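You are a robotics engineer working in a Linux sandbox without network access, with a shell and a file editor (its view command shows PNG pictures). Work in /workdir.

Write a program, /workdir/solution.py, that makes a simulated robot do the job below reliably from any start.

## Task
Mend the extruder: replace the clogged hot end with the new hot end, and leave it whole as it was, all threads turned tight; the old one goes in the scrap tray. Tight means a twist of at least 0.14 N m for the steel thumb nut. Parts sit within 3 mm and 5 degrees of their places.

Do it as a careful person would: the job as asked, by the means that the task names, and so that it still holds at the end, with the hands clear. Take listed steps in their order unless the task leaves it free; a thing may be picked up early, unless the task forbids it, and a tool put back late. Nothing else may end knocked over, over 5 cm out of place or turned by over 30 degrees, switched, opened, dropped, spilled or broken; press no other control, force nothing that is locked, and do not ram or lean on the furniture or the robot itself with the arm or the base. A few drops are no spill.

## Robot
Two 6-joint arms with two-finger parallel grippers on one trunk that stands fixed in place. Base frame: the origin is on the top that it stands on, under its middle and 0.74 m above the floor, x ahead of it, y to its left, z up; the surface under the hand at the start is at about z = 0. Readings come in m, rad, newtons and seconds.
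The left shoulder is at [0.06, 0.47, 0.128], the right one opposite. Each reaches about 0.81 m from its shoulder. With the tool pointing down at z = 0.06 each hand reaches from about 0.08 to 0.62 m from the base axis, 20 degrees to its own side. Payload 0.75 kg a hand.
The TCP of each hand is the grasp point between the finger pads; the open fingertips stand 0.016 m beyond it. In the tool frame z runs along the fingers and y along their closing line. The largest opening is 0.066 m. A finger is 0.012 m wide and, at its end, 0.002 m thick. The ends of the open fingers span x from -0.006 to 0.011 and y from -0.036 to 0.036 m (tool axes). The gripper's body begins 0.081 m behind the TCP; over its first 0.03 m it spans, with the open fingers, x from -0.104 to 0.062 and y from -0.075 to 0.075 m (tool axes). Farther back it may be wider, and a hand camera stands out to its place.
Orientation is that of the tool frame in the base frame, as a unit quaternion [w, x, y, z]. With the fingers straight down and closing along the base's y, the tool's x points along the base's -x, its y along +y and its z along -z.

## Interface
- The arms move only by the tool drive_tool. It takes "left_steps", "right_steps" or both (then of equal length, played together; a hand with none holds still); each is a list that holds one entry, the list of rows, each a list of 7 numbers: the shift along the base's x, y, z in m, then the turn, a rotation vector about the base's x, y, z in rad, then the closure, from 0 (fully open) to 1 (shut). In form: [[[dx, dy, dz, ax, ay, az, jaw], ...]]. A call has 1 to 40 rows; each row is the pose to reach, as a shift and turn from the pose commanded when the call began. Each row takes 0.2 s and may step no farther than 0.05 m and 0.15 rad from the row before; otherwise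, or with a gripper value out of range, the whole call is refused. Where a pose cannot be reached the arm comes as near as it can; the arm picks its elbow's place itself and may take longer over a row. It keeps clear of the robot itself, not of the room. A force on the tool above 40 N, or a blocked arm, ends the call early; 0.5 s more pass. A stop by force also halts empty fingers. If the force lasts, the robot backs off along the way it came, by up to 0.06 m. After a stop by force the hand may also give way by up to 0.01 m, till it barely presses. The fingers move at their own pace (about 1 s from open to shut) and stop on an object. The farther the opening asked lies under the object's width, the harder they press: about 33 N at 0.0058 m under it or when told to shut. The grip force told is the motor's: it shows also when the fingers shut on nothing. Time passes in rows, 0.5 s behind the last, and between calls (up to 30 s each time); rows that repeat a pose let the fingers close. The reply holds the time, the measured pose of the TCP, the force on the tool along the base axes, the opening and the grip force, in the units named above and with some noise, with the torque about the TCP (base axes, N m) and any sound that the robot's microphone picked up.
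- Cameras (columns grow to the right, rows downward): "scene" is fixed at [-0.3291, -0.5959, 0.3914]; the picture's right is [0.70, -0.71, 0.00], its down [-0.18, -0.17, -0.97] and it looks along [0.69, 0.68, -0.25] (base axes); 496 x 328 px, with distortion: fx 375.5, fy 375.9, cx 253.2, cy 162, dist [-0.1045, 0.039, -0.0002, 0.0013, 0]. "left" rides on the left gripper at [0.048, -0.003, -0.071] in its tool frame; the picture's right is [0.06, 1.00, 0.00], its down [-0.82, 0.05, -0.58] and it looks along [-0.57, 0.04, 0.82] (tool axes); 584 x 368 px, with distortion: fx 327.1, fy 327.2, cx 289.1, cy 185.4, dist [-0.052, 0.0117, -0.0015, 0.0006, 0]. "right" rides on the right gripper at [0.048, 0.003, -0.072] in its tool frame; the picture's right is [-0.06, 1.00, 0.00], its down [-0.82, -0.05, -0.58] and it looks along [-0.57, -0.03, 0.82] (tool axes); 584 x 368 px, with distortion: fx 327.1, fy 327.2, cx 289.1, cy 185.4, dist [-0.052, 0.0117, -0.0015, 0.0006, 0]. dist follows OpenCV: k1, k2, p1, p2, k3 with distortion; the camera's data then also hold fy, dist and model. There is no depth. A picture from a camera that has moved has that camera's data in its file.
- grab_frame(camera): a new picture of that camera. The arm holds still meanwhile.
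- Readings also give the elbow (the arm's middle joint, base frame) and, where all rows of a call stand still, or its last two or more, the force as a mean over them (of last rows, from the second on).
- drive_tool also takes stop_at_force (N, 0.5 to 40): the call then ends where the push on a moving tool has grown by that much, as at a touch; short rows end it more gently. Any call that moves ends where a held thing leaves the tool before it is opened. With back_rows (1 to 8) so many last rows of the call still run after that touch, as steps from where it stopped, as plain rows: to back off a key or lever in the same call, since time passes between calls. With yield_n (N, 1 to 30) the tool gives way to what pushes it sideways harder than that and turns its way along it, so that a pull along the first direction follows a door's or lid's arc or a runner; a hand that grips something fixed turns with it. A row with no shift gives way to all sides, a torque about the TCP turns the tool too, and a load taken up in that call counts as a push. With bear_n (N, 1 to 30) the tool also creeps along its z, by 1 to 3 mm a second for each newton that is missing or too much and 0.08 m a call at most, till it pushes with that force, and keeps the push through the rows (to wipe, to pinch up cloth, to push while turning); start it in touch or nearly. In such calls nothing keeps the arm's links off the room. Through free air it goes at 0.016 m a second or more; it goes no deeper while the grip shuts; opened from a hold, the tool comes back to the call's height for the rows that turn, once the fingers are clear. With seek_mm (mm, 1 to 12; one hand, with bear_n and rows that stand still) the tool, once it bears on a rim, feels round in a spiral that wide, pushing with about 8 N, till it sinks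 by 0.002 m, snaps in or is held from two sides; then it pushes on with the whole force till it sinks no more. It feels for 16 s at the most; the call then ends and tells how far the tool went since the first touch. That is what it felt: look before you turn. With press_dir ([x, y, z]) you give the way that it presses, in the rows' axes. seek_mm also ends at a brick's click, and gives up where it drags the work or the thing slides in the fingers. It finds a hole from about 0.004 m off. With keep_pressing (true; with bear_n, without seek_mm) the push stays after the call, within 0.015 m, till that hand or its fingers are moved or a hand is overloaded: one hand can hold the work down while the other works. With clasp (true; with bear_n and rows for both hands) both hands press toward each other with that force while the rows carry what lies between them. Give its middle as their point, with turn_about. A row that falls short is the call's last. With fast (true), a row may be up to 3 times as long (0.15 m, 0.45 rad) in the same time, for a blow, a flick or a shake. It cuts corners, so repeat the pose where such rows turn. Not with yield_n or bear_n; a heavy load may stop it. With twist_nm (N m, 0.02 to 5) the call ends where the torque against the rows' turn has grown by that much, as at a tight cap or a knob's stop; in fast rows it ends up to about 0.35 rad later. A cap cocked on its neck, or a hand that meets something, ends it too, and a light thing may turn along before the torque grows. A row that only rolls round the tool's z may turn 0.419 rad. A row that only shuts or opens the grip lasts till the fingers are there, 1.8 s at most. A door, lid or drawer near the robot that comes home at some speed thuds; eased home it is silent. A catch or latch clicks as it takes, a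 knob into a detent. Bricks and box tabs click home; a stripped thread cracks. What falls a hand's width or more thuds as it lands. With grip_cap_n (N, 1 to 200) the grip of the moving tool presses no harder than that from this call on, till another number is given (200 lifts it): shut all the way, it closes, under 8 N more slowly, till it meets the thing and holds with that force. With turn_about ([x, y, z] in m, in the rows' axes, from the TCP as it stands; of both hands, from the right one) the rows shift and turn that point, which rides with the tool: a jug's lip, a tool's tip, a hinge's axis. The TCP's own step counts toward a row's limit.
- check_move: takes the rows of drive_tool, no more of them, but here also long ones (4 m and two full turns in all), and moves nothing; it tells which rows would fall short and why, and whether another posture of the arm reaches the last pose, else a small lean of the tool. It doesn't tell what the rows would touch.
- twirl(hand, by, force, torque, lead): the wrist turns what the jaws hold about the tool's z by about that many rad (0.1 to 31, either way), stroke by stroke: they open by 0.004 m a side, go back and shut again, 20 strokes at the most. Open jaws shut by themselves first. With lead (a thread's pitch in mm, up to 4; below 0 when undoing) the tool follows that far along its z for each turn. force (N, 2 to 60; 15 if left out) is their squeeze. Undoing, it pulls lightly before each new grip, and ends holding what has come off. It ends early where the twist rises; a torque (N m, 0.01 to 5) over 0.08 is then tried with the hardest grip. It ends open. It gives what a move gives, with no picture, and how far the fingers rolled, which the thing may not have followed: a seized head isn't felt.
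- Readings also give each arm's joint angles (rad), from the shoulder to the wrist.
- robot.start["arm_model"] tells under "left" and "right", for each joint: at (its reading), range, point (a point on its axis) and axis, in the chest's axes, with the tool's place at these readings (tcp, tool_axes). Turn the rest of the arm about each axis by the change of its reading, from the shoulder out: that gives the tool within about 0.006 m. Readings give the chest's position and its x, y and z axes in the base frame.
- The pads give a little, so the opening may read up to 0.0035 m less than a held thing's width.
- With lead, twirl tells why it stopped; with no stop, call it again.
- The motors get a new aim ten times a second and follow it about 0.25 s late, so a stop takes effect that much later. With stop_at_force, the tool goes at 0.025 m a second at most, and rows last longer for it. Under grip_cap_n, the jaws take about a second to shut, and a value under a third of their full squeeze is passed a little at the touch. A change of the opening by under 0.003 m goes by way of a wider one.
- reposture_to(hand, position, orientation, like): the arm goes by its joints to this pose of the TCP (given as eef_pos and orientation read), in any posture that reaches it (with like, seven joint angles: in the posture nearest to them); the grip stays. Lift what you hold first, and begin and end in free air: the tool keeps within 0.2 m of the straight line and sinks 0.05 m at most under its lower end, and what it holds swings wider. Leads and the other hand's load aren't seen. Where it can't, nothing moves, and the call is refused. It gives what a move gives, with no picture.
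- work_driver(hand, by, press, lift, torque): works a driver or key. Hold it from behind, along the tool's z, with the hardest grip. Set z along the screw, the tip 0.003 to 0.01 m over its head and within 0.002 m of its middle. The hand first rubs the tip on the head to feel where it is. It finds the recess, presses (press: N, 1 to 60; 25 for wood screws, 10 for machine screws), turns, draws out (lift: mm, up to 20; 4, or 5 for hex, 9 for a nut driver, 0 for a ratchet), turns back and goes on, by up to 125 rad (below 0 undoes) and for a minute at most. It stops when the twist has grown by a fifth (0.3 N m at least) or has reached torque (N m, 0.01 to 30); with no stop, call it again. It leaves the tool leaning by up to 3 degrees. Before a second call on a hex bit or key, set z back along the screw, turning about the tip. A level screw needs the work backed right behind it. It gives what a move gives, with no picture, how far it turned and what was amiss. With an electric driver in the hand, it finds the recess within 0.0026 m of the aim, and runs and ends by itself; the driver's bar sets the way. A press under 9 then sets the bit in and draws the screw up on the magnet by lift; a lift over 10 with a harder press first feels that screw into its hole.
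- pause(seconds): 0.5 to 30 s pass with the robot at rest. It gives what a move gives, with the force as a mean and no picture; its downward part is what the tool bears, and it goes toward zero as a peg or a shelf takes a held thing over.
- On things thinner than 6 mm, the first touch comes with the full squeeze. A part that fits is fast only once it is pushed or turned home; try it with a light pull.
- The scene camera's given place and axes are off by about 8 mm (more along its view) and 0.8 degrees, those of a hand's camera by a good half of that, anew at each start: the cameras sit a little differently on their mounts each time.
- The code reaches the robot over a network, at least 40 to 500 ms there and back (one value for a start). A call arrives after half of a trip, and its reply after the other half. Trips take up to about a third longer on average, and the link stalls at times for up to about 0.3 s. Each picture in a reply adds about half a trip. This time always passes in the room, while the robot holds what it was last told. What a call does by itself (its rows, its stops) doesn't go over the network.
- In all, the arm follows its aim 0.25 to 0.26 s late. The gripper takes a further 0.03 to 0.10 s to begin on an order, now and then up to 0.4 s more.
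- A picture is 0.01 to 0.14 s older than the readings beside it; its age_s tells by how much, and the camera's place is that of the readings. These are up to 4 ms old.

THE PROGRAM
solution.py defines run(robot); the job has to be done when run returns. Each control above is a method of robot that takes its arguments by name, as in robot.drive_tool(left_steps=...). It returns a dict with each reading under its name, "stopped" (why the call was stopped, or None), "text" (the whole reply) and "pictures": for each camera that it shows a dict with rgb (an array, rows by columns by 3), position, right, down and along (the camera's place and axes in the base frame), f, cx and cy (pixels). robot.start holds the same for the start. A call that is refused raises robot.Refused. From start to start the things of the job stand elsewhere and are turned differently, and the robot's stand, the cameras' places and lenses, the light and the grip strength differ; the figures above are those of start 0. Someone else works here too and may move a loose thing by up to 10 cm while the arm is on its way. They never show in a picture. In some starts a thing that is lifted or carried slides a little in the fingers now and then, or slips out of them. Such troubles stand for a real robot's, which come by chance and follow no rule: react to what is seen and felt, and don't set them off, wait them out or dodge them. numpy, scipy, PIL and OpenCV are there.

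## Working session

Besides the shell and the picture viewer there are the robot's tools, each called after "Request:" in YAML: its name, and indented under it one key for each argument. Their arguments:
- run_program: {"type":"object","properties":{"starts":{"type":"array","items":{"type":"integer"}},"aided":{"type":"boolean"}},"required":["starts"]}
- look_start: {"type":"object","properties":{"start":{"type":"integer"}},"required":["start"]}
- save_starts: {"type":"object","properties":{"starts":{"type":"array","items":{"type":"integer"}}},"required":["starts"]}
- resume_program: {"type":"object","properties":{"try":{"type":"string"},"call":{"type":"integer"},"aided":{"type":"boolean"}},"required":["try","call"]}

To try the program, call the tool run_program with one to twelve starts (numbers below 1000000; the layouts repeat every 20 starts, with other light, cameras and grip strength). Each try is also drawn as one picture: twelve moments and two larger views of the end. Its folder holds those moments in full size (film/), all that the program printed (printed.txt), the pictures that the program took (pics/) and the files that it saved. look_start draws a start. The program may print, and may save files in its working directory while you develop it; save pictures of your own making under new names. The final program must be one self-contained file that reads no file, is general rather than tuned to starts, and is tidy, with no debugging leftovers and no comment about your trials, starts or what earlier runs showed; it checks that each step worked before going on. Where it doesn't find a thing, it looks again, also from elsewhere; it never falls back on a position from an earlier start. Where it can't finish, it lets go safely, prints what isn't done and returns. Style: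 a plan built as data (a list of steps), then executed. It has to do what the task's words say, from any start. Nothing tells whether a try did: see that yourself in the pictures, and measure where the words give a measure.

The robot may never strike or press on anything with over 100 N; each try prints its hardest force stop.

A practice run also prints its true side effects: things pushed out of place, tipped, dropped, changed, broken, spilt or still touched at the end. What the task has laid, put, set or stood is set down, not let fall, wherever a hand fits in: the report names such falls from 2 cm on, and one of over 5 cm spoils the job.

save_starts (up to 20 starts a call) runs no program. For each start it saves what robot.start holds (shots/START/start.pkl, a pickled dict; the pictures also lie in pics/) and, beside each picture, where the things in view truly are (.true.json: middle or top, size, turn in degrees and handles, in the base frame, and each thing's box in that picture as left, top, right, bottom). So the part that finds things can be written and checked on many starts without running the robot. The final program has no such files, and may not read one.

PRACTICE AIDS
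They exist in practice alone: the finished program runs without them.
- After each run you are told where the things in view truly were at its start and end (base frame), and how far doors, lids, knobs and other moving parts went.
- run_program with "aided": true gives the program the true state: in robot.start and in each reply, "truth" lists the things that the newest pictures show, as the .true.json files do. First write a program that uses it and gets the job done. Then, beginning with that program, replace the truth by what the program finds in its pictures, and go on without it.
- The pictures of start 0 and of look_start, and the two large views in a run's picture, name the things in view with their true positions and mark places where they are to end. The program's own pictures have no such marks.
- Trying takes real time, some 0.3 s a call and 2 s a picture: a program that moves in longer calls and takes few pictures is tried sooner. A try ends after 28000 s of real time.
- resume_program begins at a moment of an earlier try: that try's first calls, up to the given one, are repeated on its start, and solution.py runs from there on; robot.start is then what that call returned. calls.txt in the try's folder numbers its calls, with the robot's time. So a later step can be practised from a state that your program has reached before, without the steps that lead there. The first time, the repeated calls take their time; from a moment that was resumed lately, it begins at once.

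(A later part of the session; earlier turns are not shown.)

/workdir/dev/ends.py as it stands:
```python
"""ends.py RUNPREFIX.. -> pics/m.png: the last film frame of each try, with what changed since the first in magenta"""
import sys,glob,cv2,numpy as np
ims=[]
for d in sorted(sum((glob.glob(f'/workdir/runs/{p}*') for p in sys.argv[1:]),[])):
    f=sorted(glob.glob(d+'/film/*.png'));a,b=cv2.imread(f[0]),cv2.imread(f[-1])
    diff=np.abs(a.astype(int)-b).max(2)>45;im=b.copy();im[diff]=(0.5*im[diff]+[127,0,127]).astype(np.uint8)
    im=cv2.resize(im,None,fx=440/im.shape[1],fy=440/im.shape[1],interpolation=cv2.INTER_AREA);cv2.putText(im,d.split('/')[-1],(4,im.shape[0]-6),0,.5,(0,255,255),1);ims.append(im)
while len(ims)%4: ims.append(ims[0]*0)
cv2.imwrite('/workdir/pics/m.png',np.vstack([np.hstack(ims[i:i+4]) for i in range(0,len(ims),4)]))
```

```bash
cd /workdir && cat src/e_arm.py src/c_shapes.py
```

```text
# ---------------------------------------------------------------- the arms

JOINTS = [0, 1, 3, 4, 5, 6]
PLAY = np.array([3.0, 12.5, 6.5, 2.5, 3.5, 2.5]) * 1e-3    # how far a joint trails its command, in rad
FINE = [1, 3, 4, 5]
FRICTION = np.array([24.0, 24.0, 11.0])                    # force readings beyond these, in N, mean a contact
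FULL_OPENING = 66 * MM
DOWN = np.diag([-1.0, 1.0, -1.0])


class Trouble(Exception):
    """A step didn't work."""


def screws(axes, points, centre):
    """How the centre shifts and turns, in columns, with a turn about each of these lines."""
    return np.vstack([np.cross(axes, centre - points).T, axes.T])


class Chain:
    """The kinematics of an arm, in the base frame. The last joint counts as turning about the tool's z."""

    def __init__(self, model, chest):
        self.tool = chest @ pose(model["tcp"], square(model["tool_axes"]))
        self.points = carry(chest, np.array(model["point"])[JOINTS])
        axes = np.array([chest[:3, :3] @ unit(model["axis"][j]) for j in JOINTS])
        self.signs = np.r_[np.ones(5), np.sign(axes[5] @ self.tool[:3, 2])]
        self.axes, self.start = axes * self.signs[:, None], np.array(model["at"])[JOINTS] * self.signs
        self.limits = np.sort(np.array(model["range"])[JOINTS] * self.signs[:, None])

    def forward(self, q):
        """The tool's pose, and a point on and the direction of each joint's axis."""
        R, t, points, axes = np.eye(3), np.zeros(3), np.empty((6, 3)), np.empty((6, 3))
        for i in range(6):
            points[i], axes[i] = R @ self.points[i] + t, R @ self.axes[i]
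            R = R @ rot(self.axes[i] * (q[i] - self.start[i]))
            t = points[i] - R @ self.points[i]
        return pose(t, R) @ self.tool, points, axes

    def solve(self, T, q):
        """The joint angles next to q that give this pose, or None."""
        for _ in range(30):
            now, points, axes = self.forward(q)
            error = between(now, T)
            if np.abs(error).max() < 1e-5:
                return q
            J = screws(axes, points, now[:3, 3])
            step = np.linalg.solve(J.T @ J + 1e-6 * np.eye(6), J.T @ error)
            q = q + step / max(1.0, np.abs(step).max() / 0.5)
        return None

    def posture(self, T):
        """The joint angles for this pose with the elbow up and the wrist bent down, or None."""
        wrist = carry(T, [0, 0, -norm(self.tool[:3, 3] - self.points[4])])
        swing = wrap(heading(wrist - self.points[1]) - heading(self.points[4] - self.points[1]))
        q = np.array([self.start[0] + swing * self.axes[0, 2], 0.0, 1.4, 0.0, 1.4, 0.0])
        now, _, axes = self.forward(q)
        q[5] = between(now, T)[3:] @ axes[5]
        q = self.solve(T, q)
        if q is not None and wrap(q[4]) < 0:
            q = np.r_[q[:3], q[3] + np.pi, -q[4], q[5] + np.pi]
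        return None if q is None else wrap(q)

    def ease(self, q):
        """Positive where the joints are clear of their stops, the elbow is bent and the wrist is not straight."""
        return min(np.minimum(q - self.limits[:, 0], self.limits[:, 1] - q).min() - 0.04, q[2] - 0.35, q[4] - 0.3)


class Calibration:
    """How each arm, its camera and its fingers differ from the readings, and where the base is beside the stand.

    The stand's frame is the frame of the whole job: x across it, y along it, z up from the table.
    A sighting compares a camera's pose, as a picture shows it, with camera(centre), which gives
    that pose as the state has it and how it shifts and turns about the centre with each part of the state.
    """

    def __init__(self):
        arm = np.r_[np.array([1.5, 1.5, 1.5, 3, 3, 3]) * DEG, spread(4.5, 0.45), np.full(3, MM)]
        self.prior = np.diag(np.r_[arm, arm, 3.0, 3.0, 3.0] ** -2)
        self.state, self.covariance, self.sightings = np.zeros(len(self.prior)), np.linalg.inv(self.prior), []

    def base(self):
        x, y, yaw = self.state[-3:]
        return pose([x, y, 0], rot(yaw * UP))

    def doubt(self, camera, centre):
        rates = camera(centre)[1]
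        return np.sqrt(np.diag(rates @ self.covariance @ rates.T))

    def learn(self, camera, shown, fit, floor):
        self.sightings.append((camera, shown, fit.centre, np.linalg.inv(fit.covariance + np.diag(floor ** 2))))
        for _ in range(12):
            information, pull = self.prior.copy(), -self.prior @ self.state
            for camera, shown, centre, weight in self.sightings:
                expected, rates = camera(centre)
                motion = shown @ inverse(expected)
                error = np.r_[carry(motion, centre) - centre, rotvec(motion[:3, :3])]
                trust = rates.T @ weight / np.sqrt(1 + error @ weight @ error / 8)
                information, pull = information + trust @ rates, pull + trust @ error
            self.covariance = np.linalg.inv(information)
            self.state = self.state + self.covariance @ pull
            if pull @ self.covariance @ pull < 0.05:
                break


class Hand:
    """An arm with its gripper and camera. Joint angles are as read; poses are true ones, in the stand's frame."""

    def __init__(self, robot, side, calibration):
        start = robot.start
        self.robot, self.side, self.calibration = robot, side, calibration
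        own = np.arange(15) + 15 * (side == "right")
        self.of_joints, self.of_mount, self.of_fingers = own[:6], own[6:12], own[12:]    # its share of the calibration
        self.outward = 1 if side == "left" else -1
        self.chain = Chain(start["arm_model"][side], pose(start["chest position"], square(start["chest axes"])))
        self.given_mount = inverse(self.chain.tool) @ camera_pose(start["pictures"][side])
        self.q, self.closure, self.load, self.parked = self.chain.start, 0.0, None, False
        self.blank = View(start["pictures"][side])
        self.read(start)
        self.aim, self.sag, self.commanded = self.q, np.zeros(6), self.chain.tool.copy()
        if norm(rotvec(self.commanded[:3, :3] @ DOWN)) < 3 * DEG:
            self.commanded[:3, :3] = DOWN

    def finger_offset(self):
        return self.calibration.state[self.of_fingers]

    def axes(self, q):
        """The tool's pose, and a point on and the direction of each joint's axis."""
        base = self.calibration.base()
        tool, points, axes = self.chain.forward(q + self.calibration.state[self.of_joints])
        return base @ tool @ pose(self.finger_offset()), carry(base, points), axes @ base[:3, :3].T

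    def tool(self, q=None):
        return self.axes(self.q if q is None else q)[0]

    def skeleton(self, q):
        """Where the shoulder, the elbow and the wrist are."""
        return self.axes(q)[1][[1, 2, 4]]

    def mount(self):
        return moved(self.given_mount, self.calibration.state[self.of_mount])

    def camera_on_tool(self, tool, centre):
        """The camera, in the sense of Calibration, on a tool of known pose."""
        eye, rates = tool @ self.mount(), np.zeros((6, len(self.calibration.state)))
        rates[:3, self.of_mount[:3]] = tool[:3, :3]
        rates[:, self.of_mount[3:]] = screws(tool[:3, :3].T, eye[:3, 3], centre)
        return eye, rates

    def camera_on_arm(self, q, centre):
        """The camera, in the sense of Calibration, at these joint angles."""
        tool, points, axes = self.axes(q)
        eye, rates = self.camera_on_tool(tool, centre)
        rates[:3, self.of_fingers] = tool[:3, :3]
        rates[:, self.of_joints] = screws(axes, points, centre)
        rates[:, -3:] = np.c_[np.eye(6, 2), screws(UP[None], self.calibration.base()[:3, 3], centre)]
        return eye, rates

    def joints(self, T, near=None, least=0.0):
        """The readings at which the tool has the pose T, or None where that is not within easy reach."""
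        offsets = self.calibration.state[self.of_joints]
        T = inverse(self.calibration.base()) @ T @ pose(-self.finger_offset())
        q = self.chain.posture(T) if near is None else self.chain.solve(T, near + offsets)
        return q - offsets if q is not None and self.chain.ease(q - offsets) > least else None

    def line(self, T, start=None, step=8 * MM):
        """Joint angles along the straight way to the pose T, or None."""
        path = [self.q if start is None else start]
        origin, least = self.tool(path[0]), min(self.chain.ease(path[0]), 0.0) - 0.03
        way = between(origin, T)
        for part in np.linspace(0, 1, 2 + int(max(norm(way[:3]) / step, norm(way[3:]) / 0.12)))[1:]:
            path.append(self.joints(moved(origin, way * part), path[-1], least))
            if path[-1] is None:
                return None
        return path[1:]

    def read(self, reply):
        w, x, y, z = reply[self.side + "_orientation"]
        T = pose(reply[self.side + "_eef_pos"], Rotation.from_quat([x, y, z, w]).as_matrix())
        rough = np.array(reply[self.side + "_joint angles"])[JOINTS] * self.chain.signs
        q = self.chain.solve(T, rough)
        self.q, self.opening = rough if q is None else q, reply[self.side + "_gripper_width"]
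        self.force = np.array(reply[self.side + "_force"])
        return reply

    def send(self, aims, closure=None, **options):
        """Commands these joint angles, one set to a row; tells whether all were run or an option stopped them."""
        self.closure, self.parked = self.closure if closure is None else closure, False
        for first in range(0, len(aims), 40):
            rows = [[*map(float, between(self.commanded, self.chain.forward(aim + self.sag)[0])), self.closure]
                    for aim in aims[first:first + 40]]
            reply = self.read(self.robot.drive_tool(**{self.side + "_steps": [rows]}, **options))
            stop = reply["stopped"] or ("out of reach" if "out of reach" in reply["text"] else "")
            self.aim = self.q - self.sag if stop else aims[first + len(rows) - 1]
            self.commanded = self.chain.forward(self.aim + self.sag)[0]
            if self.load and ("left the tool" in stop or self.opening < self.load.grip.width - 5 * MM):
                part = self.let_go()
                part.found = False
                raise Trouble("the " + part.name + " slipped out of the fingers")
            if "torque" in stop:
                return False
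            if stop:
                raise Trouble("the " + self.side + " arm stopped: " + stop)
        return True

    def let_go(self):
        """Notes that the part in the hand stays where it is now."""
        part, self.load = self.load, None
        part.pose, part.holder = self.tool() @ part.pose, None
        return part

    def follow(self, path, free=True):
        """Moves through the joint angles of the path, with each joint led by its play.

        In free air the command then stands in the middle of the play, wherever the arm has got to.
        """
        aims, side, last = [], np.zeros(6), self.q if free else self.aim
        for q in path:
            moving = np.abs(q - last) > 0.0006
            side, last = np.where(moving, np.sign(q - last), side), np.where(moving, q, last)
            aims.append(q + side * PLAY)
        self.send(self.in_steps([self.aim] + aims) + [aims[-1]] * 2 + [path[-1]])
        if free:
            if norm(self.force / FRICTION) > 1 and norm(between(self.tool(), self.tool(self.aim))[:3]) > 2 * MM:
                self.relax()
                raise Trouble("the " + self.side + " hand met something")
            self.aim, self.sag = self.q, self.sag + self.aim - self.q

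    def straight(self, T, free=True):
        path = self.line(T)
        if path is None:
            raise Trouble("the " + self.side + " arm cannot move straight there")
        self.follow(path, free)

    def creep(self, T, slack=5 * MM, step=8 * MM):
        """Goes straight to T in short moves till the tool is held up; gives the distance that is left."""
        path, way = self.line(T, step=step), unit(T[:3, 3] - self.tool()[:3, 3])
        if path is None:
            raise Trouble("the " + self.side + " arm cannot move straight there")
        for q in path:
            self.follow([q], free=False)
            #DEV note('   creep', mmdeg(between(self.tool(), self.tool(self.aim))))
            if between(self.tool(), self.tool(self.aim))[:3] @ way > slack or norm(self.force / FRICTION) > 1:
                break
        return between(self.tool(), T)[:3] @ way

    def in_steps(self, aims):
        """The same way, with more rows where one would be too long."""
        poses, rows = [self.chain.forward(q)[0] for q in aims], []
        for a, b, A, B in zip(aims, aims[1:], poses, poses[1:]):
            way = between(A, B)
            n = 1 + int(max(norm(way[:3]) / 0.035, norm(way[3:]) / 0.125, np.abs(b - a).max() / 0.16))
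            rows += [a + (b - a) * k / n for k in range(1, n + 1)]
        return rows

    def rates(self, point):
        """How a point that rides on the tool shifts and turns with each joint."""
        tool, points, axes = self.axes(self.q)
        return screws(axes, points, carry(tool, point))

    def settle(self, T, point=(0, 0, 0), within=0.4 * MM, tries=10):
        """Corrects the pose in free air, and gives the error that is left at this point of the tool.

        The last millimetres are left to the shoulder and the wrist, while friction holds the other joints still.
        """
        point, scale, sag = np.asarray(point, float), np.array([1, 1, 0.4, 0, 0, 0.05]), self.sag
        for attempt in range(tries + 1):
            error = between(self.tool() @ pose(point), T @ pose(point))
            #DEV note('   settle', mmdeg(error))
            upright = norm(error[3:5]) < (0.7 + 0.15 * attempt) * DEG
            if upright and norm(error * scale) < within or attempt == tries:
                return error
            rates, step = self.rates(point)[:, FINE] * scale[:, None], np.zeros(6)
            step[FINE] = np.linalg.solve(rates.T @ rates + 1e-4 * np.eye(4), rates.T @ (error * scale))
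            step[FINE] *= np.linalg.norm(rates, axis=0) * np.abs(step[FINE]) > 0.45 * within
            try:
                if norm(error[:3]) > 3 * MM or not upright or np.abs(step).max() > 1.5 * DEG:
                    self.straight(T)
                else:
                    self.follow([self.q + 0.8 * step])
            except Trouble:
                self.aim, self.sag = self.aim + self.sag - sag, sag
                raise

    def spin(self, angle, point, rise=0.0, step=0.38, **options):
        """Rolls the tool about its z through a point of it; anticlockwise, seen from the wrist, if positive."""
        aims = [self.aim]
        for part in np.linspace(0, 1, 2 + int(abs(angle) / step))[1:]:
            T = self.commanded @ nudge(np.array([0, 0, -rise, 0, 0, -angle]) * part, point + self.finger_offset())
            aims.append(self.chain.solve(T, aims[-1] + self.sag) - self.sag)
        return self.send(aims[1:], **options)

    def lean(self, rise):
        """Commands the tool up or down by the shoulder alone; gives how far it stays behind."""
        step, height = np.zeros(6), self.tool()[2, 3] + rise
        step[1] = rise / self.rates(np.zeros(3))[2, 1]
        aim = np.where(step == 0, self.aim, self.q + step + np.sign(step) * PLAY)
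        self.send(self.in_steps([self.aim, (self.aim + aim) / 2, aim, aim]))
        return (height - self.tool()[2, 3]) * np.sign(rise)

    def relax(self):
        """Takes the push off whatever the tool touches."""
        self.send(self.in_steps([self.aim, self.q]))

    def set_opening(self, opening):
        closure = float(np.clip(1 - opening / FULL_OPENING, 0, 1))
        if closure != self.closure:
            self.send([self.aim] * 2, closure)

    def look(self):
        view = View(self.robot.grab_frame(camera=self.side)["pictures"][self.side])
        view.hand, view.q, view.opening = self, self.q, self.opening
        return self.place(view)

    def imagine(self, q):
        """A view with the camera's place at these joint angles, to tell what it could show."""
        view = copy(self.blank)
        view.hand, view.q, view.opening = self, q, self.opening if self.load else FULL_OPENING
        return self.place(view)

    def place(self, view):
        """Gives the view the pose that the calibration now says."""
        view.tool = self.tool(view.q)
        view.pose = view.tool @ self.mount()
        return view


def chamfered(x, half, z, cut, material):
    """A bar along x with its four long edges cut."""
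    ring = [(-half, z[0] + cut), (cut - half, z[0]), (half - cut, z[0]), (half, z[0] + cut),
            (half, z[1] - cut), (half - cut, z[1]), (cut - half, z[1]), (-half, z[1] - cut)]
    return Solid([[[end, *p] for p in ring] for end in x], material)


def bench(x, foot, inner, outer):
    """A plywood bench, 80 mm high, of a foot, two walls and a top."""
    return ([board(x, (-foot, foot), (0, 4), BURNT, WOOD, 2, 2), board(x, (-outer, outer), (70, 80), BURNT, WOOD, 2, 2)]
            + [board(x, y, (4, 70), [WOOD, BURNT], WOOD) for y in ((-outer, -inner), (inner, outer))])


def hot_end(top, body, collar, heater, nozzle, bore):
    """Its origin is under the collar; z points to the stub."""
    return [turned([(6.7, -25.9), (8.9, -23.6), (8.9, 0)], body), turned([(13.4, 0), (13.4, 4.9)], collar),
            turned([(5.9, 4.9), (5.9, 18), (5, 19)], body, top), turned([(2, -36.2), (2, -25.9)], ANY, sides=12),
            turned([(5.2, -50.2), (7.7, -47.8), (7.7, -37.2), (6.7, -36.2)], heater),
            turned([(0.7, -59.5), (3.8, -56.2), (3.8, -50.2)], nozzle, sides=16),
            hole(1.5, 19, material=bore)]


def fingers(opening, material=HIDDEN, margin=0.0):
    """The two fingers in the tool frame."""
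    h, m, solids = opening / 2 / MM, margin, []
    for s in (-1, 1):
        rings = [[(front + m, s * (h + inner - m), z), (back - m, s * (h + inner - m), z),
                  (back - m, s * (h + outer + m), z), (front + m, s * (h + outer + m), z)]
                 for front, back, inner, outer, z in ((19.5, -21.4, 5.5, 26.3, -40), (8.4, -1.5, -0.07, 1.57, 15.4 + m))]
        solids += [Solid(rings, material),
                   board((-40, 23), sorted((s * (h + 8), s * (h + 60))), (-70, -36), HIDDEN)]
    return solids


def leaflet(ends):
    """The wedge that the leaning leaflet takes up; its foot lies along y."""
    side = [(0, 0), (193, 0), (193, 270), (138, 270)]
    return [Solid([[(x, y, z) for x, z in side] for y in ends], HIDDEN)]


STUDS = [(2, -52), (2, 52)]
SOCKET = (-10, 0)
STUD_TOP = 107.5
STAND = (bench((-38, 34), 88, 62, 72) + [hole(9.6, 80, SOCKET)]
         + [turned([(2, 80), (2, STUD_TOP - 1.3), (0.9, STUD_TOP)], ANY, at=at, sides=10) for at in STUDS])
RACK = bench((-22, 22), 61, 35, 45) + [hole(9.6, 80, (0, y)) for y in (-20, 20)]
TRAY = ([board((-72, 72), (-52, 52), (0, 4), RED, corner=10)]
        + [board((-65, 65), y, (4, 35), RED) for y in ((-55, -50), (50, 55))]
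        + [board(x, (-45, 45), (4, 35), RED) for x in ((-75, -70), (70, 75))]
        + [turned([(8, 4), (8, 35)], RED, at=(x, y), sides=8) for x in (-65, 65) for y in (-45, 45)])
PLATE = [board((-27, 27), (-64, 64), (0, 12), ORANGE, corner=3), hole(7, 12, (-8, 0)),
         *(hole(2.6, 12, (4, y)) for _, y in STUDS)]
KNOB = (-10, 0, 49.5)
MOTOR = [board((-24, 26), (-64, 64), (0, 6), BLACK, corner=3), board((-20, 0), (-17, 17), (6, 42), BLACK),
         *(chamfered(x, 17.5, (7, 41.7), 3, m) for x, m in (((0, 6), STEEL), ((6, 21), BLACK), ((21, 27), STEEL))),
         turned([(3.9, 42), (3.9, KNOB[2] - 1), (2.9, KNOB[2])], BLUE, at=KNOB[:2], sides=16),
         board((-27.5, -20), (-16, 16), (17.5, 34), HIDDEN)]
NUT = [turned([(9.35, 0), (9.85, 0.8), (9.85, 12)], ANY, STEEL), hole(2.7, 12)]
NEW_HOT_END = hot_end(WHITE, WHITE, STEEL, HEATER, BRASS, BORE)
SHADED_HOT_END = hot_end(PALE, ANY, ANY, HEATER, BRASS, BORE)
OLD_HOT_END = hot_end(SOOT, SOOT, SOOT, SOOT, SOOT, SOOT)
LEAFLET_WIDTH = 420
WALL = [board((0, 40), (-600, 600), (0, 600), HIDDEN)]
TRUNK = [turned([(52, 0), (52, 55), (34, 118)], HIDDEN, sides=12),
         Solid([np.array([[-25, -22, 0], [25, -22, 0], [25, 22, 0], [-25, 22, 0]]) + [x, 0, z]
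                for x, z in ((0, 100), (-190, 500))], HIDDEN)]
TABLE_TOP = [board((-900, 900), (-900, 900), (-20, 0), TABLE)]
ARM_FOOT = [turned([(115, 0), (115, 30)], HIDDEN, sides=12), turned([(75, 30), (75, 170)], HIDDEN, sides=12),
            board((-240, 0), (-85, 85), (0, 100), HIDDEN)]

# Colours are ranges of (brightness, red - green, blue - green), as logarithms and less the table's own.
TABLE_TINT = (4.9, -0.15, -0.18)
COLOURS = {TABLE: ((-0.8, -0.06, -0.06), (0.3, 0.05, 0.05)),
           WOOD: ((-1.0, 0.22, -0.35), (0.4, 0.42, -0.08)),
           BURNT: ((-2.5, 0.15, -0.13), (-1.1, 0.5, 0.2)),
           ORANGE: ((-1.0, 0.6, -1.2), (0.2, 1.0, -0.38)),
           BLACK: ((-2.2, 0.08, 0.05), (-0.62, 0.25, 0.25)),
           STEEL: ((-0.6, 0.08, 0.03), (0.7, 0.25, 0.2)),
           WHITE: ((-0.1, 0.12, 0.05), (0.8, 0.26, 0.18)),
           PALE: ((-1.4, 0.07, -0.03), (0.8, 0.26, 0.2)),
           HEATER: ((-1.1, 0.51, -1.2), (0.2, 0.9, -0.38)),
           BLUE: ((-1.0, -0.7, 0.45), (0.1, -0.1, 1.0)),
           BRASS: ((-1.2, 0.25, -1.3), (0.3, 0.6, -0.4)),
           RED: ((-1.8, 0.62, -0.2), (0.1, 1.4, 0.15)),
           SOOT: ((-2.5, 0.1, -0.3), (-0.5, 0.7, 0.2)),
           FINGER: ((-2.5, 0.05, -0.05), (-0.6, 0.25, 0.2))}
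```

```bash
cd /workdir && cat src/a_head.py src/b_solid.py src/d_vision.py; cat dev/dry.py; cat dev/env.py
```

```text
"""Replaces the clogged hot end of the extruder and puts the extruder together again.

The job is a list of steps (PLAN, at the end of this file).  Every part is found by fitting
a model of its edges to the pictures of the hand cameras.  The same fits tell how the hands
truly stand, which the joint readings give only roughly.
"""
from copy import copy
from functools import lru_cache, partial
from itertools import islice

import cv2
import numpy as np
from scipy.spatial import KDTree
from scipy.spatial.transform import Rotation

MM = 0.001
DEG = np.pi / 180
UP = np.array([0.0, 0.0, 1.0])


# ---------------------------------------------------------------- poses (4 x 4 matrices)

def rot(vector):
    return cv2.Rodrigues(np.array(vector, float))[0]


def rotvec(matrix):
    return Rotation.from_matrix(matrix).as_rotvec()


def square(axes):
    """The rotation whose columns are nearest to these three axes."""
    u, _, vt = np.linalg.svd(np.array(axes, float).T)
    return u @ vt


def pose(place=(0, 0, 0), axes=None):
    T = np.eye(4)
    T[:3, 3] = place
    if axes is not None:
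        T[:3, :3] = axes
    return T


def place_mm(x, y, z, yaw=0.0, pitch=0.0):
    """A pose from millimetres and degrees."""
    return pose(np.array([x, y, z]) * MM, rot([0, 0, yaw * DEG]) @ rot([0, pitch * DEG, 0]))


def inverse(T):
    return pose(-T[:3, :3].T @ T[:3, 3], T[:3, :3].T)


def carry(T, points):
    return np.asarray(points, float) @ T[:3, :3].T + T[:3, 3]


def shifted(T, shift):
    return pose(T[:3, 3] + shift, T[:3, :3])


def nudge(twist, centre):
    """The motion that turns by twist[3:] about centre and shifts by twist[:3]."""
    R = rot(twist[3:])
    return pose(centre - R @ centre + twist[:3], R)


def between(A, B):
    """Shift and turn, along the base axes, that lead from pose A to pose B."""
    return np.r_[B[:3, 3] - A[:3, 3], rotvec(B[:3, :3] @ A[:3, :3].T)]


def moved(T, twist):
    return pose(T[:3, 3] + twist[:3], rot(twist[3:]) @ T[:3, :3])


def norm(vector):
    return float(np.linalg.norm(vector))


def unit(vector):
    return np.asarray(vector, float) / max(norm(vector), 1e-12)


def heading(vector):
    return float(np.arctan2(vector[1], vector[0]))


def wrap(angle):
    return (angle + np.pi) % (2 * np.pi) - np.pi


def spread(shift_mm, turn_deg):
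    """Standard deviations of a pose, from one or three values for each half."""
    return np.r_[np.broadcast_to(shift_mm, 3) * MM, np.broadcast_to(turn_deg, 3) * DEG]


# ---------------------------------------------------------------- shapes (given in mm)

(TABLE, WOOD, BURNT, ORANGE, BLACK, STEEL, WHITE, PALE, BORE, HEATER, BLUE, BRASS, RED, SOOT, FINGER,
 ANY, HIDDEN) = range(17)


class Solid:
    """A convex body, lofted through rings of points."""

    def __init__(self, rings, side, ends=None):
        rings = np.asarray(rings, float) * MM
        k, n, _ = rings.shape
        self.rings, self.corners = rings, rings.reshape(-1, 3)
        index = np.arange(k * n).reshape(k, n)
        after = np.roll(index, -1, 1)
        quads = np.stack([index[:-1], after[:-1], after[1:], index[1:]], -1).reshape(-1, 4)
        q = self.corners[quads]
        caps = [np.cross(r - r.mean(0), np.roll(r, -1, 0) - r.mean(0)).sum(0) for r in rings[[0, -1]]]
        normals = np.vstack([np.cross(q[:, 2] - q[:, 0], q[:, 3] - q[:, 1]), caps])
        centres = np.vstack([q.mean(1), rings[[0, -1]].mean(1)])
        normals *= np.sign(((centres - self.corners.mean(0)) * normals).sum(1))[:, None]
        self.normals = normals / np.linalg.norm(normals, axis=1)[:, None]
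        self.offsets = (self.normals * centres).sum(1)
        ends = side if ends is None else ends
        self.material = np.r_[np.resize(side, (k - 1) * n), ends, ends]
        face = index[:-1]
        stack = np.vstack([np.full(n, (k - 1) * n), face, np.full(n, (k - 1) * n + 1)])
        self.edges = np.c_[np.r_[index.ravel(), face.ravel()], np.r_[after.ravel(), index[1:].ravel()]]
        self.edge_faces = np.c_[np.r_[stack[:-1].ravel(), face.ravel()],
                                np.r_[stack[1:].ravel(), np.roll(face, 1, 1).ravel()]]

    def entry(self, eye, rays):
        """For each ray, how far along it the body begins (inf if it misses) and the material there."""
        gap = self.offsets - self.normals @ eye
        rate = rays @ self.normals.T
        with np.errstate(divide="ignore", invalid="ignore"):
            t = gap / rate
        enter = np.where(rate < 0, t, -np.inf)
        near = enter.max(1)
        far = np.where(rate >= 0, t, np.inf).min(1)
        return np.where((near < far) & (far > 0), near, np.inf), self.material[enter.argmax(1)]

    def gap(self, points):
        """A lower bound of each point's distance from the body."""
        return (points @ self.normals.T - self.offsets).max(1)

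    def skin(self, spacing):
        """Points all over the surface."""
        middles = np.broadcast_to(self.rings.mean(1, keepdims=True), self.rings.shape)
        rings, points = [middles[0], *self.rings, middles[-1]], []
        for low, high in zip(rings, rings[1:]):
            for ring in np.linspace(low, high, 2 + int(np.linalg.norm(high - low, axis=1).max() / spacing)):
                after = np.roll(ring, -1, 0)
                points += list(np.linspace(ring, after, 2 + int(np.linalg.norm(after - ring, axis=1).max() / spacing)))
        return np.vstack(points)


def cloud(solids, spacing):
    """Points on the surfaces of the solids, about so far apart; of close neighbours the outermost is kept."""
    points = np.vstack([solid.skin(spacing) for solid in solids])
    points = points[np.argsort(-np.linalg.norm(points - points.mean(0), axis=1))]
    return points[np.unique(np.rint(points / spacing), axis=0, return_index=True)[1]]


def board(x, y, z, side, ends=None, corner=0.0, steps=4):
    """A box over three ranges; its upright edges may be rounded."""
    points = []
    for i, (sx, sy) in enumerate([(1, 1), (0, 1), (0, 0), (1, 0)]):
        centre = np.array([x[sx] - (2 * sx - 1) * corner, y[sy] - (2 * sy - 1) * corner])
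        for a in np.linspace(i, i + 1, steps if corner else 1) * np.pi / 2:
            points.append(centre + corner * np.array([np.cos(a), np.sin(a)]))
    return Solid([[[*p, h] for p in points] for h in z], side, ends)


def turned(profile, side, ends=None, at=(0, 0), sides=24):
    """A turned body about an upright axis, from (radius, height) pairs."""
    a = np.arange(sides) * 2 * np.pi / sides
    grow = 1 + (np.pi / sides) ** 2 / 3
    return Solid([np.c_[at[0] + grow * r * np.cos(a), at[1] + grow * r * np.sin(a), np.full(sides, h)]
                  for r, h in profile], side, ends)


def hole(radius, height, at=(0, 0), material=ANY):
    """The mouth of a hole, as a patch on the face that it pierces."""
    return turned([(radius, height - 0.02), (radius, height + 0.02)], material, at=at, sides=20)


# ---------------------------------------------------------------- seeing

COLOUR_SOFTNESS = np.array([0.2, 0.05, 0.06], np.float32)
BORDER = 14


def camera_pose(picture):
    return pose(picture["position"], square([picture["right"], picture["down"], picture["along"]]))


def blobs(mask, smallest, most=15):
    """The columns and rows of each patch in the mask, the largest first."""
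    _, labels, stats, _ = cv2.connectedComponentsWithStats(mask.astype(np.uint8))
    order = [i for i in np.argsort(-stats[:, 4]) if i > 0 and stats[i, 4] >= smallest]
    return [np.argwhere(labels == i)[:, ::-1] for i in order[:most]]


class View:
    """A picture without distortion, and how well each pixel suits each material."""

    def __init__(self, picture):
        rgb = np.asarray(picture["rgb"])[:, :, :3]
        self.pose = camera_pose(picture)
        self.f = float(picture["f"])
        self.centre = np.array([picture["cx"], picture["cy"]], float) + BORDER
        self.size = np.array(rgb.shape[1::-1]) + 2 * BORDER
        lens = np.array([[self.f, 0, picture["cx"]], [0, picture.get("fy", self.f), picture["cy"]], [0, 0, 1]])
        ideal = np.array([[self.f, 0, self.centre[0]], [0, self.f, self.centre[1]], [0, 0, 1]])
        mx, my = cv2.initUndistortRectifyMap(lens, np.array(picture.get("dist", np.zeros(5)), float), None, ideal,
                                             tuple(int(n) for n in self.size), cv2.CV_32FC1)
        self.valid = (mx > 1) & (my > 1) & (mx < rgb.shape[1] - 2) & (my < rgb.shape[0] - 2)
        self.rgb = cv2.remap(rgb.astype(np.float32), mx, my, cv2.INTER_CUBIC, borderMode=cv2.BORDER_REPLICATE)
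        logs = np.log(np.maximum(cv2.GaussianBlur(self.rgb, (0, 0), 0.8), 0) + 8)
        tint = np.dstack([logs.mean(2), logs[..., 0] - logs[..., 1], logs[..., 2] - logs[..., 1]])
        green = (tint[..., 1] < -0.06) & (tint[..., 2] < -0.04) & (tint[..., 0] > 4) & self.valid
        self.tint = tint - (np.median(tint[green], 0) if green.sum() > 500 else np.float32(TABLE_TINT))
        self.suits = np.ones((HIDDEN + 1,) + self.valid.shape, np.float32)
        for material, (low, high) in COLOURS.items():
            excess = np.maximum(np.maximum(np.float32(low) - self.tint, self.tint - np.float32(high)), 0)
            self.suits[material] = np.exp(-0.5 * ((excess / COLOUR_SOFTNESS) ** 2).sum(2))
        pit = cv2.morphologyEx(tint[..., 0], cv2.MORPH_BLACKHAT, cv2.getStructuringElement(cv2.MORPH_ELLIPSE, (21, 21)))
        self.suits[BORE] = np.clip(pit / 0.15 - 0.5, 0, 1)

    def project(self, points):
        p = carry(inverse(self.pose), points)
        return self.f * p[..., :2] / np.maximum(p[..., 2:], 0.004) + self.centre

    def rays(self, pixels):
        flat = (np.asarray(pixels, float) - self.centre) / self.f
        return np.concatenate([flat, np.ones_like(flat[..., :1])], -1) @ self.pose[:3, :3].T

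    def on_level(self, pixels, height):
        rays, eye = self.rays(pixels), self.pose[:3, 3]
        return eye + rays * (height - eye[2]) / np.minimum(rays[..., 2:], -0.02)

    def lookup(self, pixels):
        """Whole-number columns and rows of pixels, and whether they lie in the picture."""
        x, y = np.moveaxis(np.clip(np.rint(pixels), 0, self.size - 1).astype(int), -1, 0)
        return x, y, self.valid[y, x]

    def shows(self, points, material):
        """How well the picture suits the material at these points, and whether they lie in it."""
        x, y, seen = self.lookup(self.project(points))
        suits = cv2.erode(self.suits[material], np.ones((3, 3), np.uint8))
        return suits[y, x], seen & (carry(inverse(self.pose), points)[..., 2] > 0.02)

    def in_sight(self, points, bodies):
        """Which of the points lie in the picture, and not behind the bodies."""
        pixels, depth = self.project(points), carry(inverse(self.pose), points)[:, 2]
        return self.lookup(pixels)[2] & (depth > 0.02) & (self.cast(pixels, bodies)[0] > depth - 3 * MM)

    def cast(self, pixels, bodies):
        """Depth and material of what the bodies, (solids, pose) pairs, show at these pixels."""
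        depth, material = np.full(len(pixels), np.inf), np.full(len(pixels), ANY)
        rays = self.rays(pixels)
        for solids, T in bodies:
            eye, local = carry(inverse(T), self.pose[:3, 3]), rays @ T[:3, :3]
            for solid in solids:
                corners = carry(T, solid.corners)
                near = np.arange(len(pixels))
                if carry(inverse(self.pose), corners)[:, 2].min() > 0.004:
                    box = self.project(corners)
                    near = near[((pixels >= box.min(0)) & (pixels <= box.max(0))).all(1)]
                d, m = solid.entry(eye, local[near])
                first = d < depth[near]
                depth[near[first]], material[near[first]] = d[first], m[first]
        return depth, material


class Outline:
    """Points along the visible edges of some bodies, with the material expected on each side."""

    def __init__(self, view, bodies, others=(), spacing=3.0):
        points, along, source = [], [], []
        for b, (solids, T) in enumerate(bodies):
            eye = carry(inverse(T), view.pose[:3, 3])
            for s, solid in enumerate(solids):
                front = (solid.normals @ eye > solid.offsets)[solid.edge_faces]
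                kinds = solid.material[solid.edge_faces]
                shown = np.flatnonzero((front[:, 0] != front[:, 1]) | front.all(1) & (kinds[:, 0] != kinds[:, 1]))
                ends = carry(T, solid.corners[solid.edges[shown]])
                drawn = view.project(ends)
                length = np.minimum(np.linalg.norm(drawn[:, 1] - drawn[:, 0], axis=1), 900)
                reach = np.cumsum(length)
                marks = np.arange(spacing / 2, length.sum(), spacing)
                edge = np.minimum(np.searchsorted(reach, marks), len(reach) - 1)
                part = 1 - (reach[edge] - marks) / length[edge]
                points.append(ends[edge, 0] + part[:, None] * (ends[edge, 1] - ends[edge, 0]))
                along.append(ends[edge, 1] - ends[edge, 0])
                source.append(np.c_[np.full(len(edge), b), np.full(len(edge), s), shown[edge], part])
        points, along, source = np.vstack(points), np.vstack(along), np.vstack(source)
        depth = carry(inverse(view.pose), points)[:, 2]
        pixels = view.project(points)
        keep = (depth > 0.015) & view.lookup(pixels)[2]
        points, along, source, depth, pixels = (a[keep] for a in (points, along, source, depth, pixels))
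        step = view.project(points + along * 0.01) - pixels
        normals = np.c_[step[:, 1], -step[:, 0]] / np.maximum(np.linalg.norm(step, axis=1), 1e-9)[:, None]
        probes = (pixels + np.array([-0.3, 0.3, -2.2, 2.2])[:, None, None] * normals).reshape(-1, 2)
        hit, kind = (a.reshape(4, -1) for a in view.cast(probes, list(bodies) + list(others)))
        keep = ((hit[:2].min(0) > depth - 1.5 * MM) & (np.abs(hit[:2] - depth).min(0) < 4 * MM)
                & (kind[0] != kind[1]) & (kind[:2] == kind[2:]).all(0) & (kind != HIDDEN).all(0))
        self.points, self.normals, self.sides, self.source = points[keep], normals[keep], kind[2:, keep], source[keep]

    def thinned(self, count):
        thin, every = copy(self), max(1, len(self.points) // count)
        thin.points, thin.normals, thin.sides = self.points[::every], self.normals[::every], self.sides[:, ::every]
        return thin

    def agreement(self, view, pixels, offset=2.0):
        """How well the colours on both sides of the points suit, for pixels of shape (..., points, 2)."""
        x, y, seen = zip(*(view.lookup(pixels + sign * offset * self.normals) for sign in (-1, 1)))
        score = 1.0
        for here, there in ((0, 1), (1, 0)):
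            own = view.suits[self.sides[here], y[here], x[here]]
            unlike = 1 - 0.75 * view.suits[self.sides[there], y[here], x[here]]
            score = score * np.where(self.sides[here] == ANY, unlike, own) * seen[here]
        return score

    def match(self, view, reach):
        """For each point, the likeliest edge in the picture within reach along its normal, and a weight."""
        pixels = view.project(self.points)
        steps = np.arange(-reach - 2, reach + 2.01, 0.5)
        line = pixels + steps[:, None, None] * self.normals
        tangent = self.normals[:, ::-1] * [-1, 1]
        colour = 0
        for slide in (-1.0, 0.0, 1.0):
            at = (line + slide * tangent).astype(np.float32)
            colour = colour + cv2.remap(view.rgb, at[..., 0], at[..., 1], cv2.INTER_LINEAR) / 3
        slope = np.linalg.norm(colour[4:] - colour[:-4], axis=2)
        steps, line = steps[2:-2], line[2:-2]
        peak = np.zeros(slope.shape, bool)
        peak[1:-1] = (slope[1:-1] >= slope[:-2]) & (slope[1:-1] > slope[2:])
        strength = np.clip((slope - 6) / (slope + 20), 0, 1)
        score = peak * strength * (0.02 + self.agreement(view, line))
        best = np.clip((score * np.exp(-0.5 * (steps[:, None] / reach) ** 2)).argmax(0), 1, len(steps) - 2)
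        column = np.arange(len(pixels))
        before, top, behind = (slope[best + i, column] for i in (-1, 0, 1))
        fine = np.clip(0.25 * (before - behind) / np.minimum(before - 2 * top + behind, -1e-6), -0.5, 0.5)
        found = pixels + (steps[best] + fine)[:, None] * self.normals
        return found, np.clip(score[best, column] * 2, 0, 1)


class Fit:
    """The motion that brings bodies onto their edges in the pictures, and how well they then match."""

    def __init__(self, twist, centre, covariance, share=0.0, count=0):
        self.twist, self.centre, self.covariance = twist, centre, covariance
        self.motion, self.share, self.count = nudge(twist, centre), share, count


def slide_into_place(view, outline, centre, deviation):
    """Coarse search: breeds twists, within the deviation, till the colours beside the edges suit best."""
    outline = outline.thinned(160)
    arms = outline.points - centre

    def drawn(twists):
        return view.project(outline.points + twists[:, None, :3] + np.cross(twists[:, None, 3:], arms))

    gain = np.linalg.norm(drawn(np.eye(6) * 1e-4) - drawn(np.zeros((1, 6))), axis=2).mean(1) / 1e-4
    random = np.random.default_rng(0)
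    kept = np.zeros((1, 6))
    twists = random.normal(size=(1500, 6)) * deviation * 1.2
    for offset in np.geomspace(np.clip((gain * deviation).max() / 2, 3, 9), 2.5, 5):
        twists = np.vstack([kept, twists])
        pixels = drawn(twists)
        score = (outline.agreement(view, pixels, offset) + outline.agreement(view, pixels, 2.5)).mean(1)
        kept = twists[np.argsort(-score * np.exp(-0.01 * ((twists / deviation) ** 2).sum(1)))[:20]]
        twists = np.repeat(kept, 20, 0) + random.normal(size=(400, 6)) * np.minimum(0.5 * offset / gain, 0.4 * deviation)
    return kept[0]


def fit_edges(views, bodies, centre, deviation, coarse=True, reaches=(8, 5, 3, 2, 2)):
    """Moves the bodies as one, by about the given deviation at most, till their edges match the views.

    views holds (view, bodies that hide them) pairs.
    """
    twist = np.zeros(6)

    def outlines():
        motion = nudge(twist, centre)
        placed = [(solids, motion @ T) for solids, T in bodies]
        drawn = [(view, Outline(view, placed, others)) for view, others in views]
        return [(view, outline) for view, outline in drawn if len(outline.points) >= 8]

    drawn = outlines()
    if coarse and drawn:
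        twist = slide_into_place(*drawn[0], centre, deviation)
        drawn = outlines()
    for reach in reaches:
        if not drawn:
            return Fit(np.zeros(6), centre, np.diag(deviation ** 2))
        start = nudge(twist, centre)
        matches = [outline.match(view, reach) for view, outline in drawn]
        for scale in (reach / 2, reach / 3, max(reach / 5, 0.5)):
            motion = nudge(twist, centre) @ inverse(start)
            rows, errors, weights = [], [], []
            for (view, outline), (found, weight) in zip(drawn, matches):
                points = carry(motion, outline.points)
                local = carry(inverse(view.pose), points)
                n = outline.normals
                pull = np.c_[n, -(n * local[:, :2]).sum(1) / local[:, 2]] * view.f / local[:, 2:] @ view.pose[:3, :3].T
                rows.append(np.c_[pull, np.cross(points - centre - twist[:3], pull)])
                errors.append(((found - view.project(points)) * n).sum(1))
                weights.append(weight)
            rows, errors, weights = np.vstack(rows), np.hstack(errors), np.hstack(weights)
            trust = weights / (1 + (errors / scale) ** 2) ** 2 / (2.5 * scale) ** 2
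            information = (rows.T * trust) @ rows + np.diag(deviation ** -2.0)
            twist = twist + np.linalg.solve(information, (rows.T * trust) @ errors - twist / deviation ** 2)
        drawn = outlines()
    good = (np.abs(errors) < 1.0) & (weights > 0.2)
    return Fit(twist, centre, np.linalg.inv(information), float(good.mean()), int(good.sum()))

"""dry.py SEED0 N RUN..: the real planner on the real maps, without vision or physics, with random moves of loose things"""
exec(open('/workdir/dev/env.py').read())
import os,traceback
V=os.environ.get('V');PM=float(os.environ.get('PM',0.3))
LOG=[]
def note(*a):
    if V and a[0] not in ('   settle','   creep'): print(*a)
def keep(*a): pass
def report(action,trouble,n):
    LOG.append('T:'+str(trouble)[:60])
    if V or not isinstance(trouble,Trouble): print('TROUBLE',action.__name__,trouble);traceback.print_exc() if not isinstance(trouble,Trouble) else 0
def _send(self,aims,closure=None,**o):
    self.closure,self.parked=self.closure if closure is None else closure,False
    self.aim=self.q=aims[-1];self.sag=np.zeros(6);self.commanded=self.chain.forward(self.q)[0];self.force=np.zeros(3)
    if closure is not None: self.opening=FULL_OPENING*(1-closure)
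    self.robot.n+=1
    return True
Hand.send=_send
Hand.look=lambda self: None
_creep=Hand.creep
def creep(self,T,slack=0,step=0):
    p=self.load
    if p:
        low=carry(T@p.pose,p.points)[:,2].min();P=T@p.pose
        floor=p.seat[2,3]-P[2,3] if norm((P-p.seat)[:2,3])<8*MM else -low+(4*MM if 'clog' in p.name else 0)
        if floor>0: self.straight(shifted(T,floor*UP));return floor
    self.straight(T);return 0.0
Hand.creep=creep
Hand.lean=lambda self,rise:(self.straight(shifted(self.tool(),rise*UP)),0.0)[1]
def close_on(hand,part,grip): hand.set_opening(0);hand.opening=grip.width
def look_in_hand(*a): return True
Scene.sight_stand=lambda *a: True
def comes_off(hand): return SC.step<6
def screw_down(hand,part,h): part.pose=part.seat;return True
def find(scene,thing): thing.found=True
def disturb(scene,part):
    if part.near_seat() or part in scene.moved or part.name.startswith('clog') or scene.step in(4,5,6,7) and part is not scene.tray: return
    scene.moved.append(part)
    if RNG.random()>PM: return
    for _ in range(200):
        a,d=RNG.uniform(0,7),RNG.uniform(.04,.1);T=shifted(part.pose,d*np.array([np.cos(a),np.sin(a),0]));P=carry(T,part.points[::3])
        if scene.room_at(P).min()>0 or part is scene.tray or part.name=='new hot end':
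            if min(t.gap(P).min() for t in scene.things if t is not part and t.pose is not None and not t.holder)>10*MM and P[:,0].min()>-.4:
                part.pose=T;LOG.append('moved %s (%d,%d)'%(part.name[:5],*(part.centre()[:2]/MM)));return
def check_on(scene,hand,part):
    hand.set_opening(FULL_OPENING)
    if part.near_seat(): part.pose=part.seat@pose(axes=rot(part.round*heading(part.pose[:3,0])*UP))
    elif sys._getframe(1).f_code.co_name=='reach_for': disturb(scene,part)
    else: LOG.append('%s:%s(%d,%d)'%(part.name[:5],hand.side[0],*(part.centre()[:2]/MM)))
    return True
def spot(scene,view,thing): disturb(scene,thing);return True
def dry(r,seed):
    global SC,RNG
    K0,K1=map(int,os.environ.get('K','4,15').split(','));SC=sc=known(r,K0);RNG=np.random.default_rng(seed);sc.moved=[];sc.robot.n=0;LOG.clear();t=time.time()
    if sc.wall.pose is None: sc.wall.pose=pose([.435,0,0])
    for h in sc.hands: h.commanded=h.chain.forward(h.q)[0];h.aim=h.q;h.force=np.zeros(3)
    def marked(k,f):
        def g(scene,*a): scene.step=k;return f(scene,*a)
        g.__name__=f.__name__;return g
    G=globals();full=G['PLAN'];G['PLAN']=[(p[0],marked(k,p[1]),*p[2:]) for k,p in enumerate(full)][K0:K1];S=G['Scene'];G['Scene']=lambda robot: sc;G['Tape']=lambda r:r
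    out=[];G['print']=print if V else lambda *a,**k: out.append(' '.join(map(str,a)))
    try: run(sc.robot)
    finally: G['PLAN']=full;G['Scene']=S;del G['print']
    ok='mended' in ''.join(out[-1:]);tr=[l for l in LOG if l[0]=='T']
    print(r,seed,'ok' if ok else 'FAIL','%ds'%(time.time()-t),len(tr),' '.join(LOG) if (tr or not ok or os.environ.get('A')) else '',[o[:200] for o in out[:-1]] or '',flush=True)
if __name__=='__main__':
    for k in range(int(sys.argv[2])):
        for r in sys.argv[3:]: dry(r,int(sys.argv[1])+k)
import sys;sys.path.insert(0,'/workdir');sys.path.insert(0,'/workdir/dev')
from build import build
exec(compile(build('dev'),'sol','exec'))
from tp import tape
exec(open('/workdir/dev/viz.py').read())
def note(*a): print(*a)
class Fake:
    class Refused(Exception): pass
    def __init__(s,start): s.start=start

def views(run):
    T=tape(run);f=open(f'/workdir/runs/{run}/views.pkl','rb');D={}
    while True:
        try: n,side,P,tool,op=pickle.load(f)
        except Exception: break
        D[n]=(side,P,tool,op)
    def get(n):
        side,P,tool,op=D[n];v=View(T[n][2]['pictures'][side]);v.pose=P;v.tool=tool;v.opening=op;v.n=n;return v
    return get,sorted(D)
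def scene_of(run):
    T=tape(run);sc=Scene(Fake(T[0][2]));sc.calibration.state=pickle.load(open(f'/workdir/runs/{run}/state.pkl','rb'));get,ns=views(run);V=[]
    for n in ns:
        v=get(n);v.hand=sc.hands[list(T[n][2]['pictures'])[0]=='left'];V.append(v)
    return sc,V

def known(run,k):
    """the scene as it was known before plan step k"""
    T=tape(run);K=pickle.load(open(f'/workdir/runs/{run}/known{k:02d}.pkl','rb'));sc=Scene(Fake(T[0][2]))
    sc.calibration.state,sc.calibration.covariance,sc.room,sc.untouched=K['state'],K['cov'],K['room'],K['untouched']
    for i,(name,P,found,box) in enumerate(K['things']):
        if name=='leaflet': sc.things.append(Thing(name,leaflet(box[:,1]/MM),P))
        else: sc.things[i].pose,sc.things[i].found=P,found
    for h,(q,aim,sag,cl,pk,op) in zip(sc.hands,K['hands']): h.q,h.aim,h.sag,h.closure,h.parked,h.opening=q,aim,sag,cl,pk,op
    sc.tape=T
    return sc
def plan_view(sc,extra=(),out='/workdir/pics/m.png',s=3):
    im=np.zeros((241,241,3),np.uint8);im[sc.room>0]=(70,110,70);im=cv2.resize(im[::-1,::-1],None,fx=s,fy=s,interpolation=cv2.INTER_NEAREST)
    def dots(P,c):
        for p in P: cv2.circle(im,(int((120.5-p[1]/CELL)*s),int((120.5-p[0]/CELL)*s)),0,c,-1)
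    for t in sc.things:
        if t.pose is not None: dots(carry(t.where(),t.points[::1+len(t.points)//3000]),(255,255,255) if t.name not in sc.parts else (0,200,255))
    for P,c in extra: dots(P,c)
    if out: cv2.imwrite(out,im)
    return im
```

```bash
cd /workdir && grep -v -E "^ *(creep|settle)|^   " runs/035_start63/log.txt | awk '/put in the new hot end/,0' | grep -v -E "^ #|^stand|^fingers" | cut -c1-170 | head -90
```

```text
===== put in the new hot end 320
off seat new hot end [ -20.8  -111.82  -66.09  -40.41   39.96    0.  ]
best grip new hot end right [ -41.29 -122.43   24.87 -166.01  -69.3    -0.46]
travel right [ -41.47 -122.6    69.87] (27, np.float64(0.303))
match new hot end 324 [-0.75 -0.33  0.78 -0.08  0.09  0.03] sd [0.27 0.26 0.81 1.42 1.46 0.34] share 0.61 79 alike 0.78
match new hot end 342 [-0.   -0.47  0.45 -0.01 -0.58  0.21] sd [0.28 0.15 0.83 1.96 0.88 0.34] share 0.73 62 alike 0.84
match new hot end 342 [-0.16 -0.47  0.98  0.02  5.8   0.18] sd [0.28 0.16 0.83 1.96 0.89 0.33] share 0.69 62 alike 0.85
match new hot end 342 [ 0.24 -0.45 -0.43  0.03 -6.55  0.23] sd [0.33 0.14 1.04 1.96 1.15 0.35] share 0.65 56 alike 0.83
in hand new hot end [-0.01  0.15  0.72 -0.12 -0.65  0.22]
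travel right [-280.07    4.99   43.37] (26, np.float64(0.129))
match new hot end 344 [-0.08 -0.06  0.22  0.01 -0.23 -0.04] sd [0.23 0.14 0.73 1.96 0.77 0.32] share 0.76 65 alike 0.79
match new hot end 344 [-0.19 -0.16  0.59 -0.01  6.32 -0.19] sd [0.24 0.15 0.77 1.96 0.85 0.33] share 0.72 65 alike 0.79
match new hot end 344 [ 0.1  -0.05 -0.43  0.02 -6.5  -0.  ] sd [0.27 0.18 0.92 1.96 1.   0.39] share 0.79 67 alike 0.78
in hand new hot end [-0.07  0.08  0.98 -0.11 -0.87  0.18]
set down new hot end height 1.4
match new hot end 353 [ 0.18  0.06  0.52 -0.17 -0.02  0.52] sd [0.16 0.18 0.58 0.48 1.97 0.39] share 0.69 90 alike 0.87
best grip new hot end left [-287.96   37.75   26.2   106.34   79.33   15.91]
travel left [-314.5    58.3    56.16] (46, np.float64(0.331))
match new hot end 358 [-0.64  3.85 -1.67 -0.62 -0.01 -0.35] sd [0.37 0.7  0.36 0.33 1.89 0.45] share 0.80 114 alike 0.81
match new hot end 380 [-0.53 -0.05  0.18 -0.33  0.37 -0.48] sd [0.7  0.19 1.47 1.68 0.8  1.16] share 0.56 34 alike 0.83
match new hot end 380 [-0.94 -0.07  1.25 -0.4   6.51 -0.59] sd [0.62 0.19 1.27 1.68 0.58 1.14] share 0.64 38 alike 0.82
match new hot end 380 [-0.19 -0.13 -0.65 -0.36 -6.06 -0.48] sd [0.66 0.18 1.34 1.67 0.7  1.17] share 0.48 29 alike 0.84
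in hand new hot end [-0.16 -0.03 -0.54  0.27  0.74 -0.3 ]
TROUBLE put_on there is no room to put the new hot end
off seat new hot end [-270.06   25.37  -31.65  -56.86   -0.53    0.  ]
TROUBLE put_on there is no room to put the new hot end
off seat new hot end [-269.1    26.96  -16.64  -56.81   -0.92    0.  ]
TROUBLE put_on there is no room to put the new hot end
TROUBLE empty_hands there is no room to put the new hot end
off seat new hot end [-268.37   28.14   -2.69  -56.78   -1.25    0.  ]
TROUBLE put_on there is no room to put the new hot end
off seat new hot end [-268.1    29.28   12.89  -56.77   -1.56    0.  ]
TROUBLE put_on there is no room to put the new hot end
TROUBLE empty_hands there is no room to put the new hot end
off seat new hot end [-268.4    29.65   26.4   -56.74   -1.58    0.  ]
TROUBLE put_on there is no room to put the new hot end
off seat new hot end [-268.46   31.06   40.84  -56.7    -1.91    0.  ]
TROUBLE put_on there is no room to put the new hot end
TROUBLE empty_hands there is no room to put the new hot end
TROUBLE park the left hand cannot make way
```

```bash
cd /workdir && OMP_NUM_THREADS=1 python dev/ends.py 035 2>&1 | tail -12; ls runs/035_start63/ runs/035_start63/film
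```

```text
runs/035_start63/:
calls.txt
film
film.png
known00.pkl
known01.pkl
known02.pkl
known03.pkl
known04.pkl
known05.pkl
known06.pkl
known07.pkl
known08.pkl
known09.pkl
log.txt
pics
printed.txt
solution.py
tape.pkl
views.pkl

runs/035_start63/film:
00_0s.png
01_35s.png
02_63s.png
03_106s.png
04_155s.png
05_248s.png
06_314s.png
07_438s.png
08_602s.png
09_789s.png
10_888s.png
11_1011s.png
```

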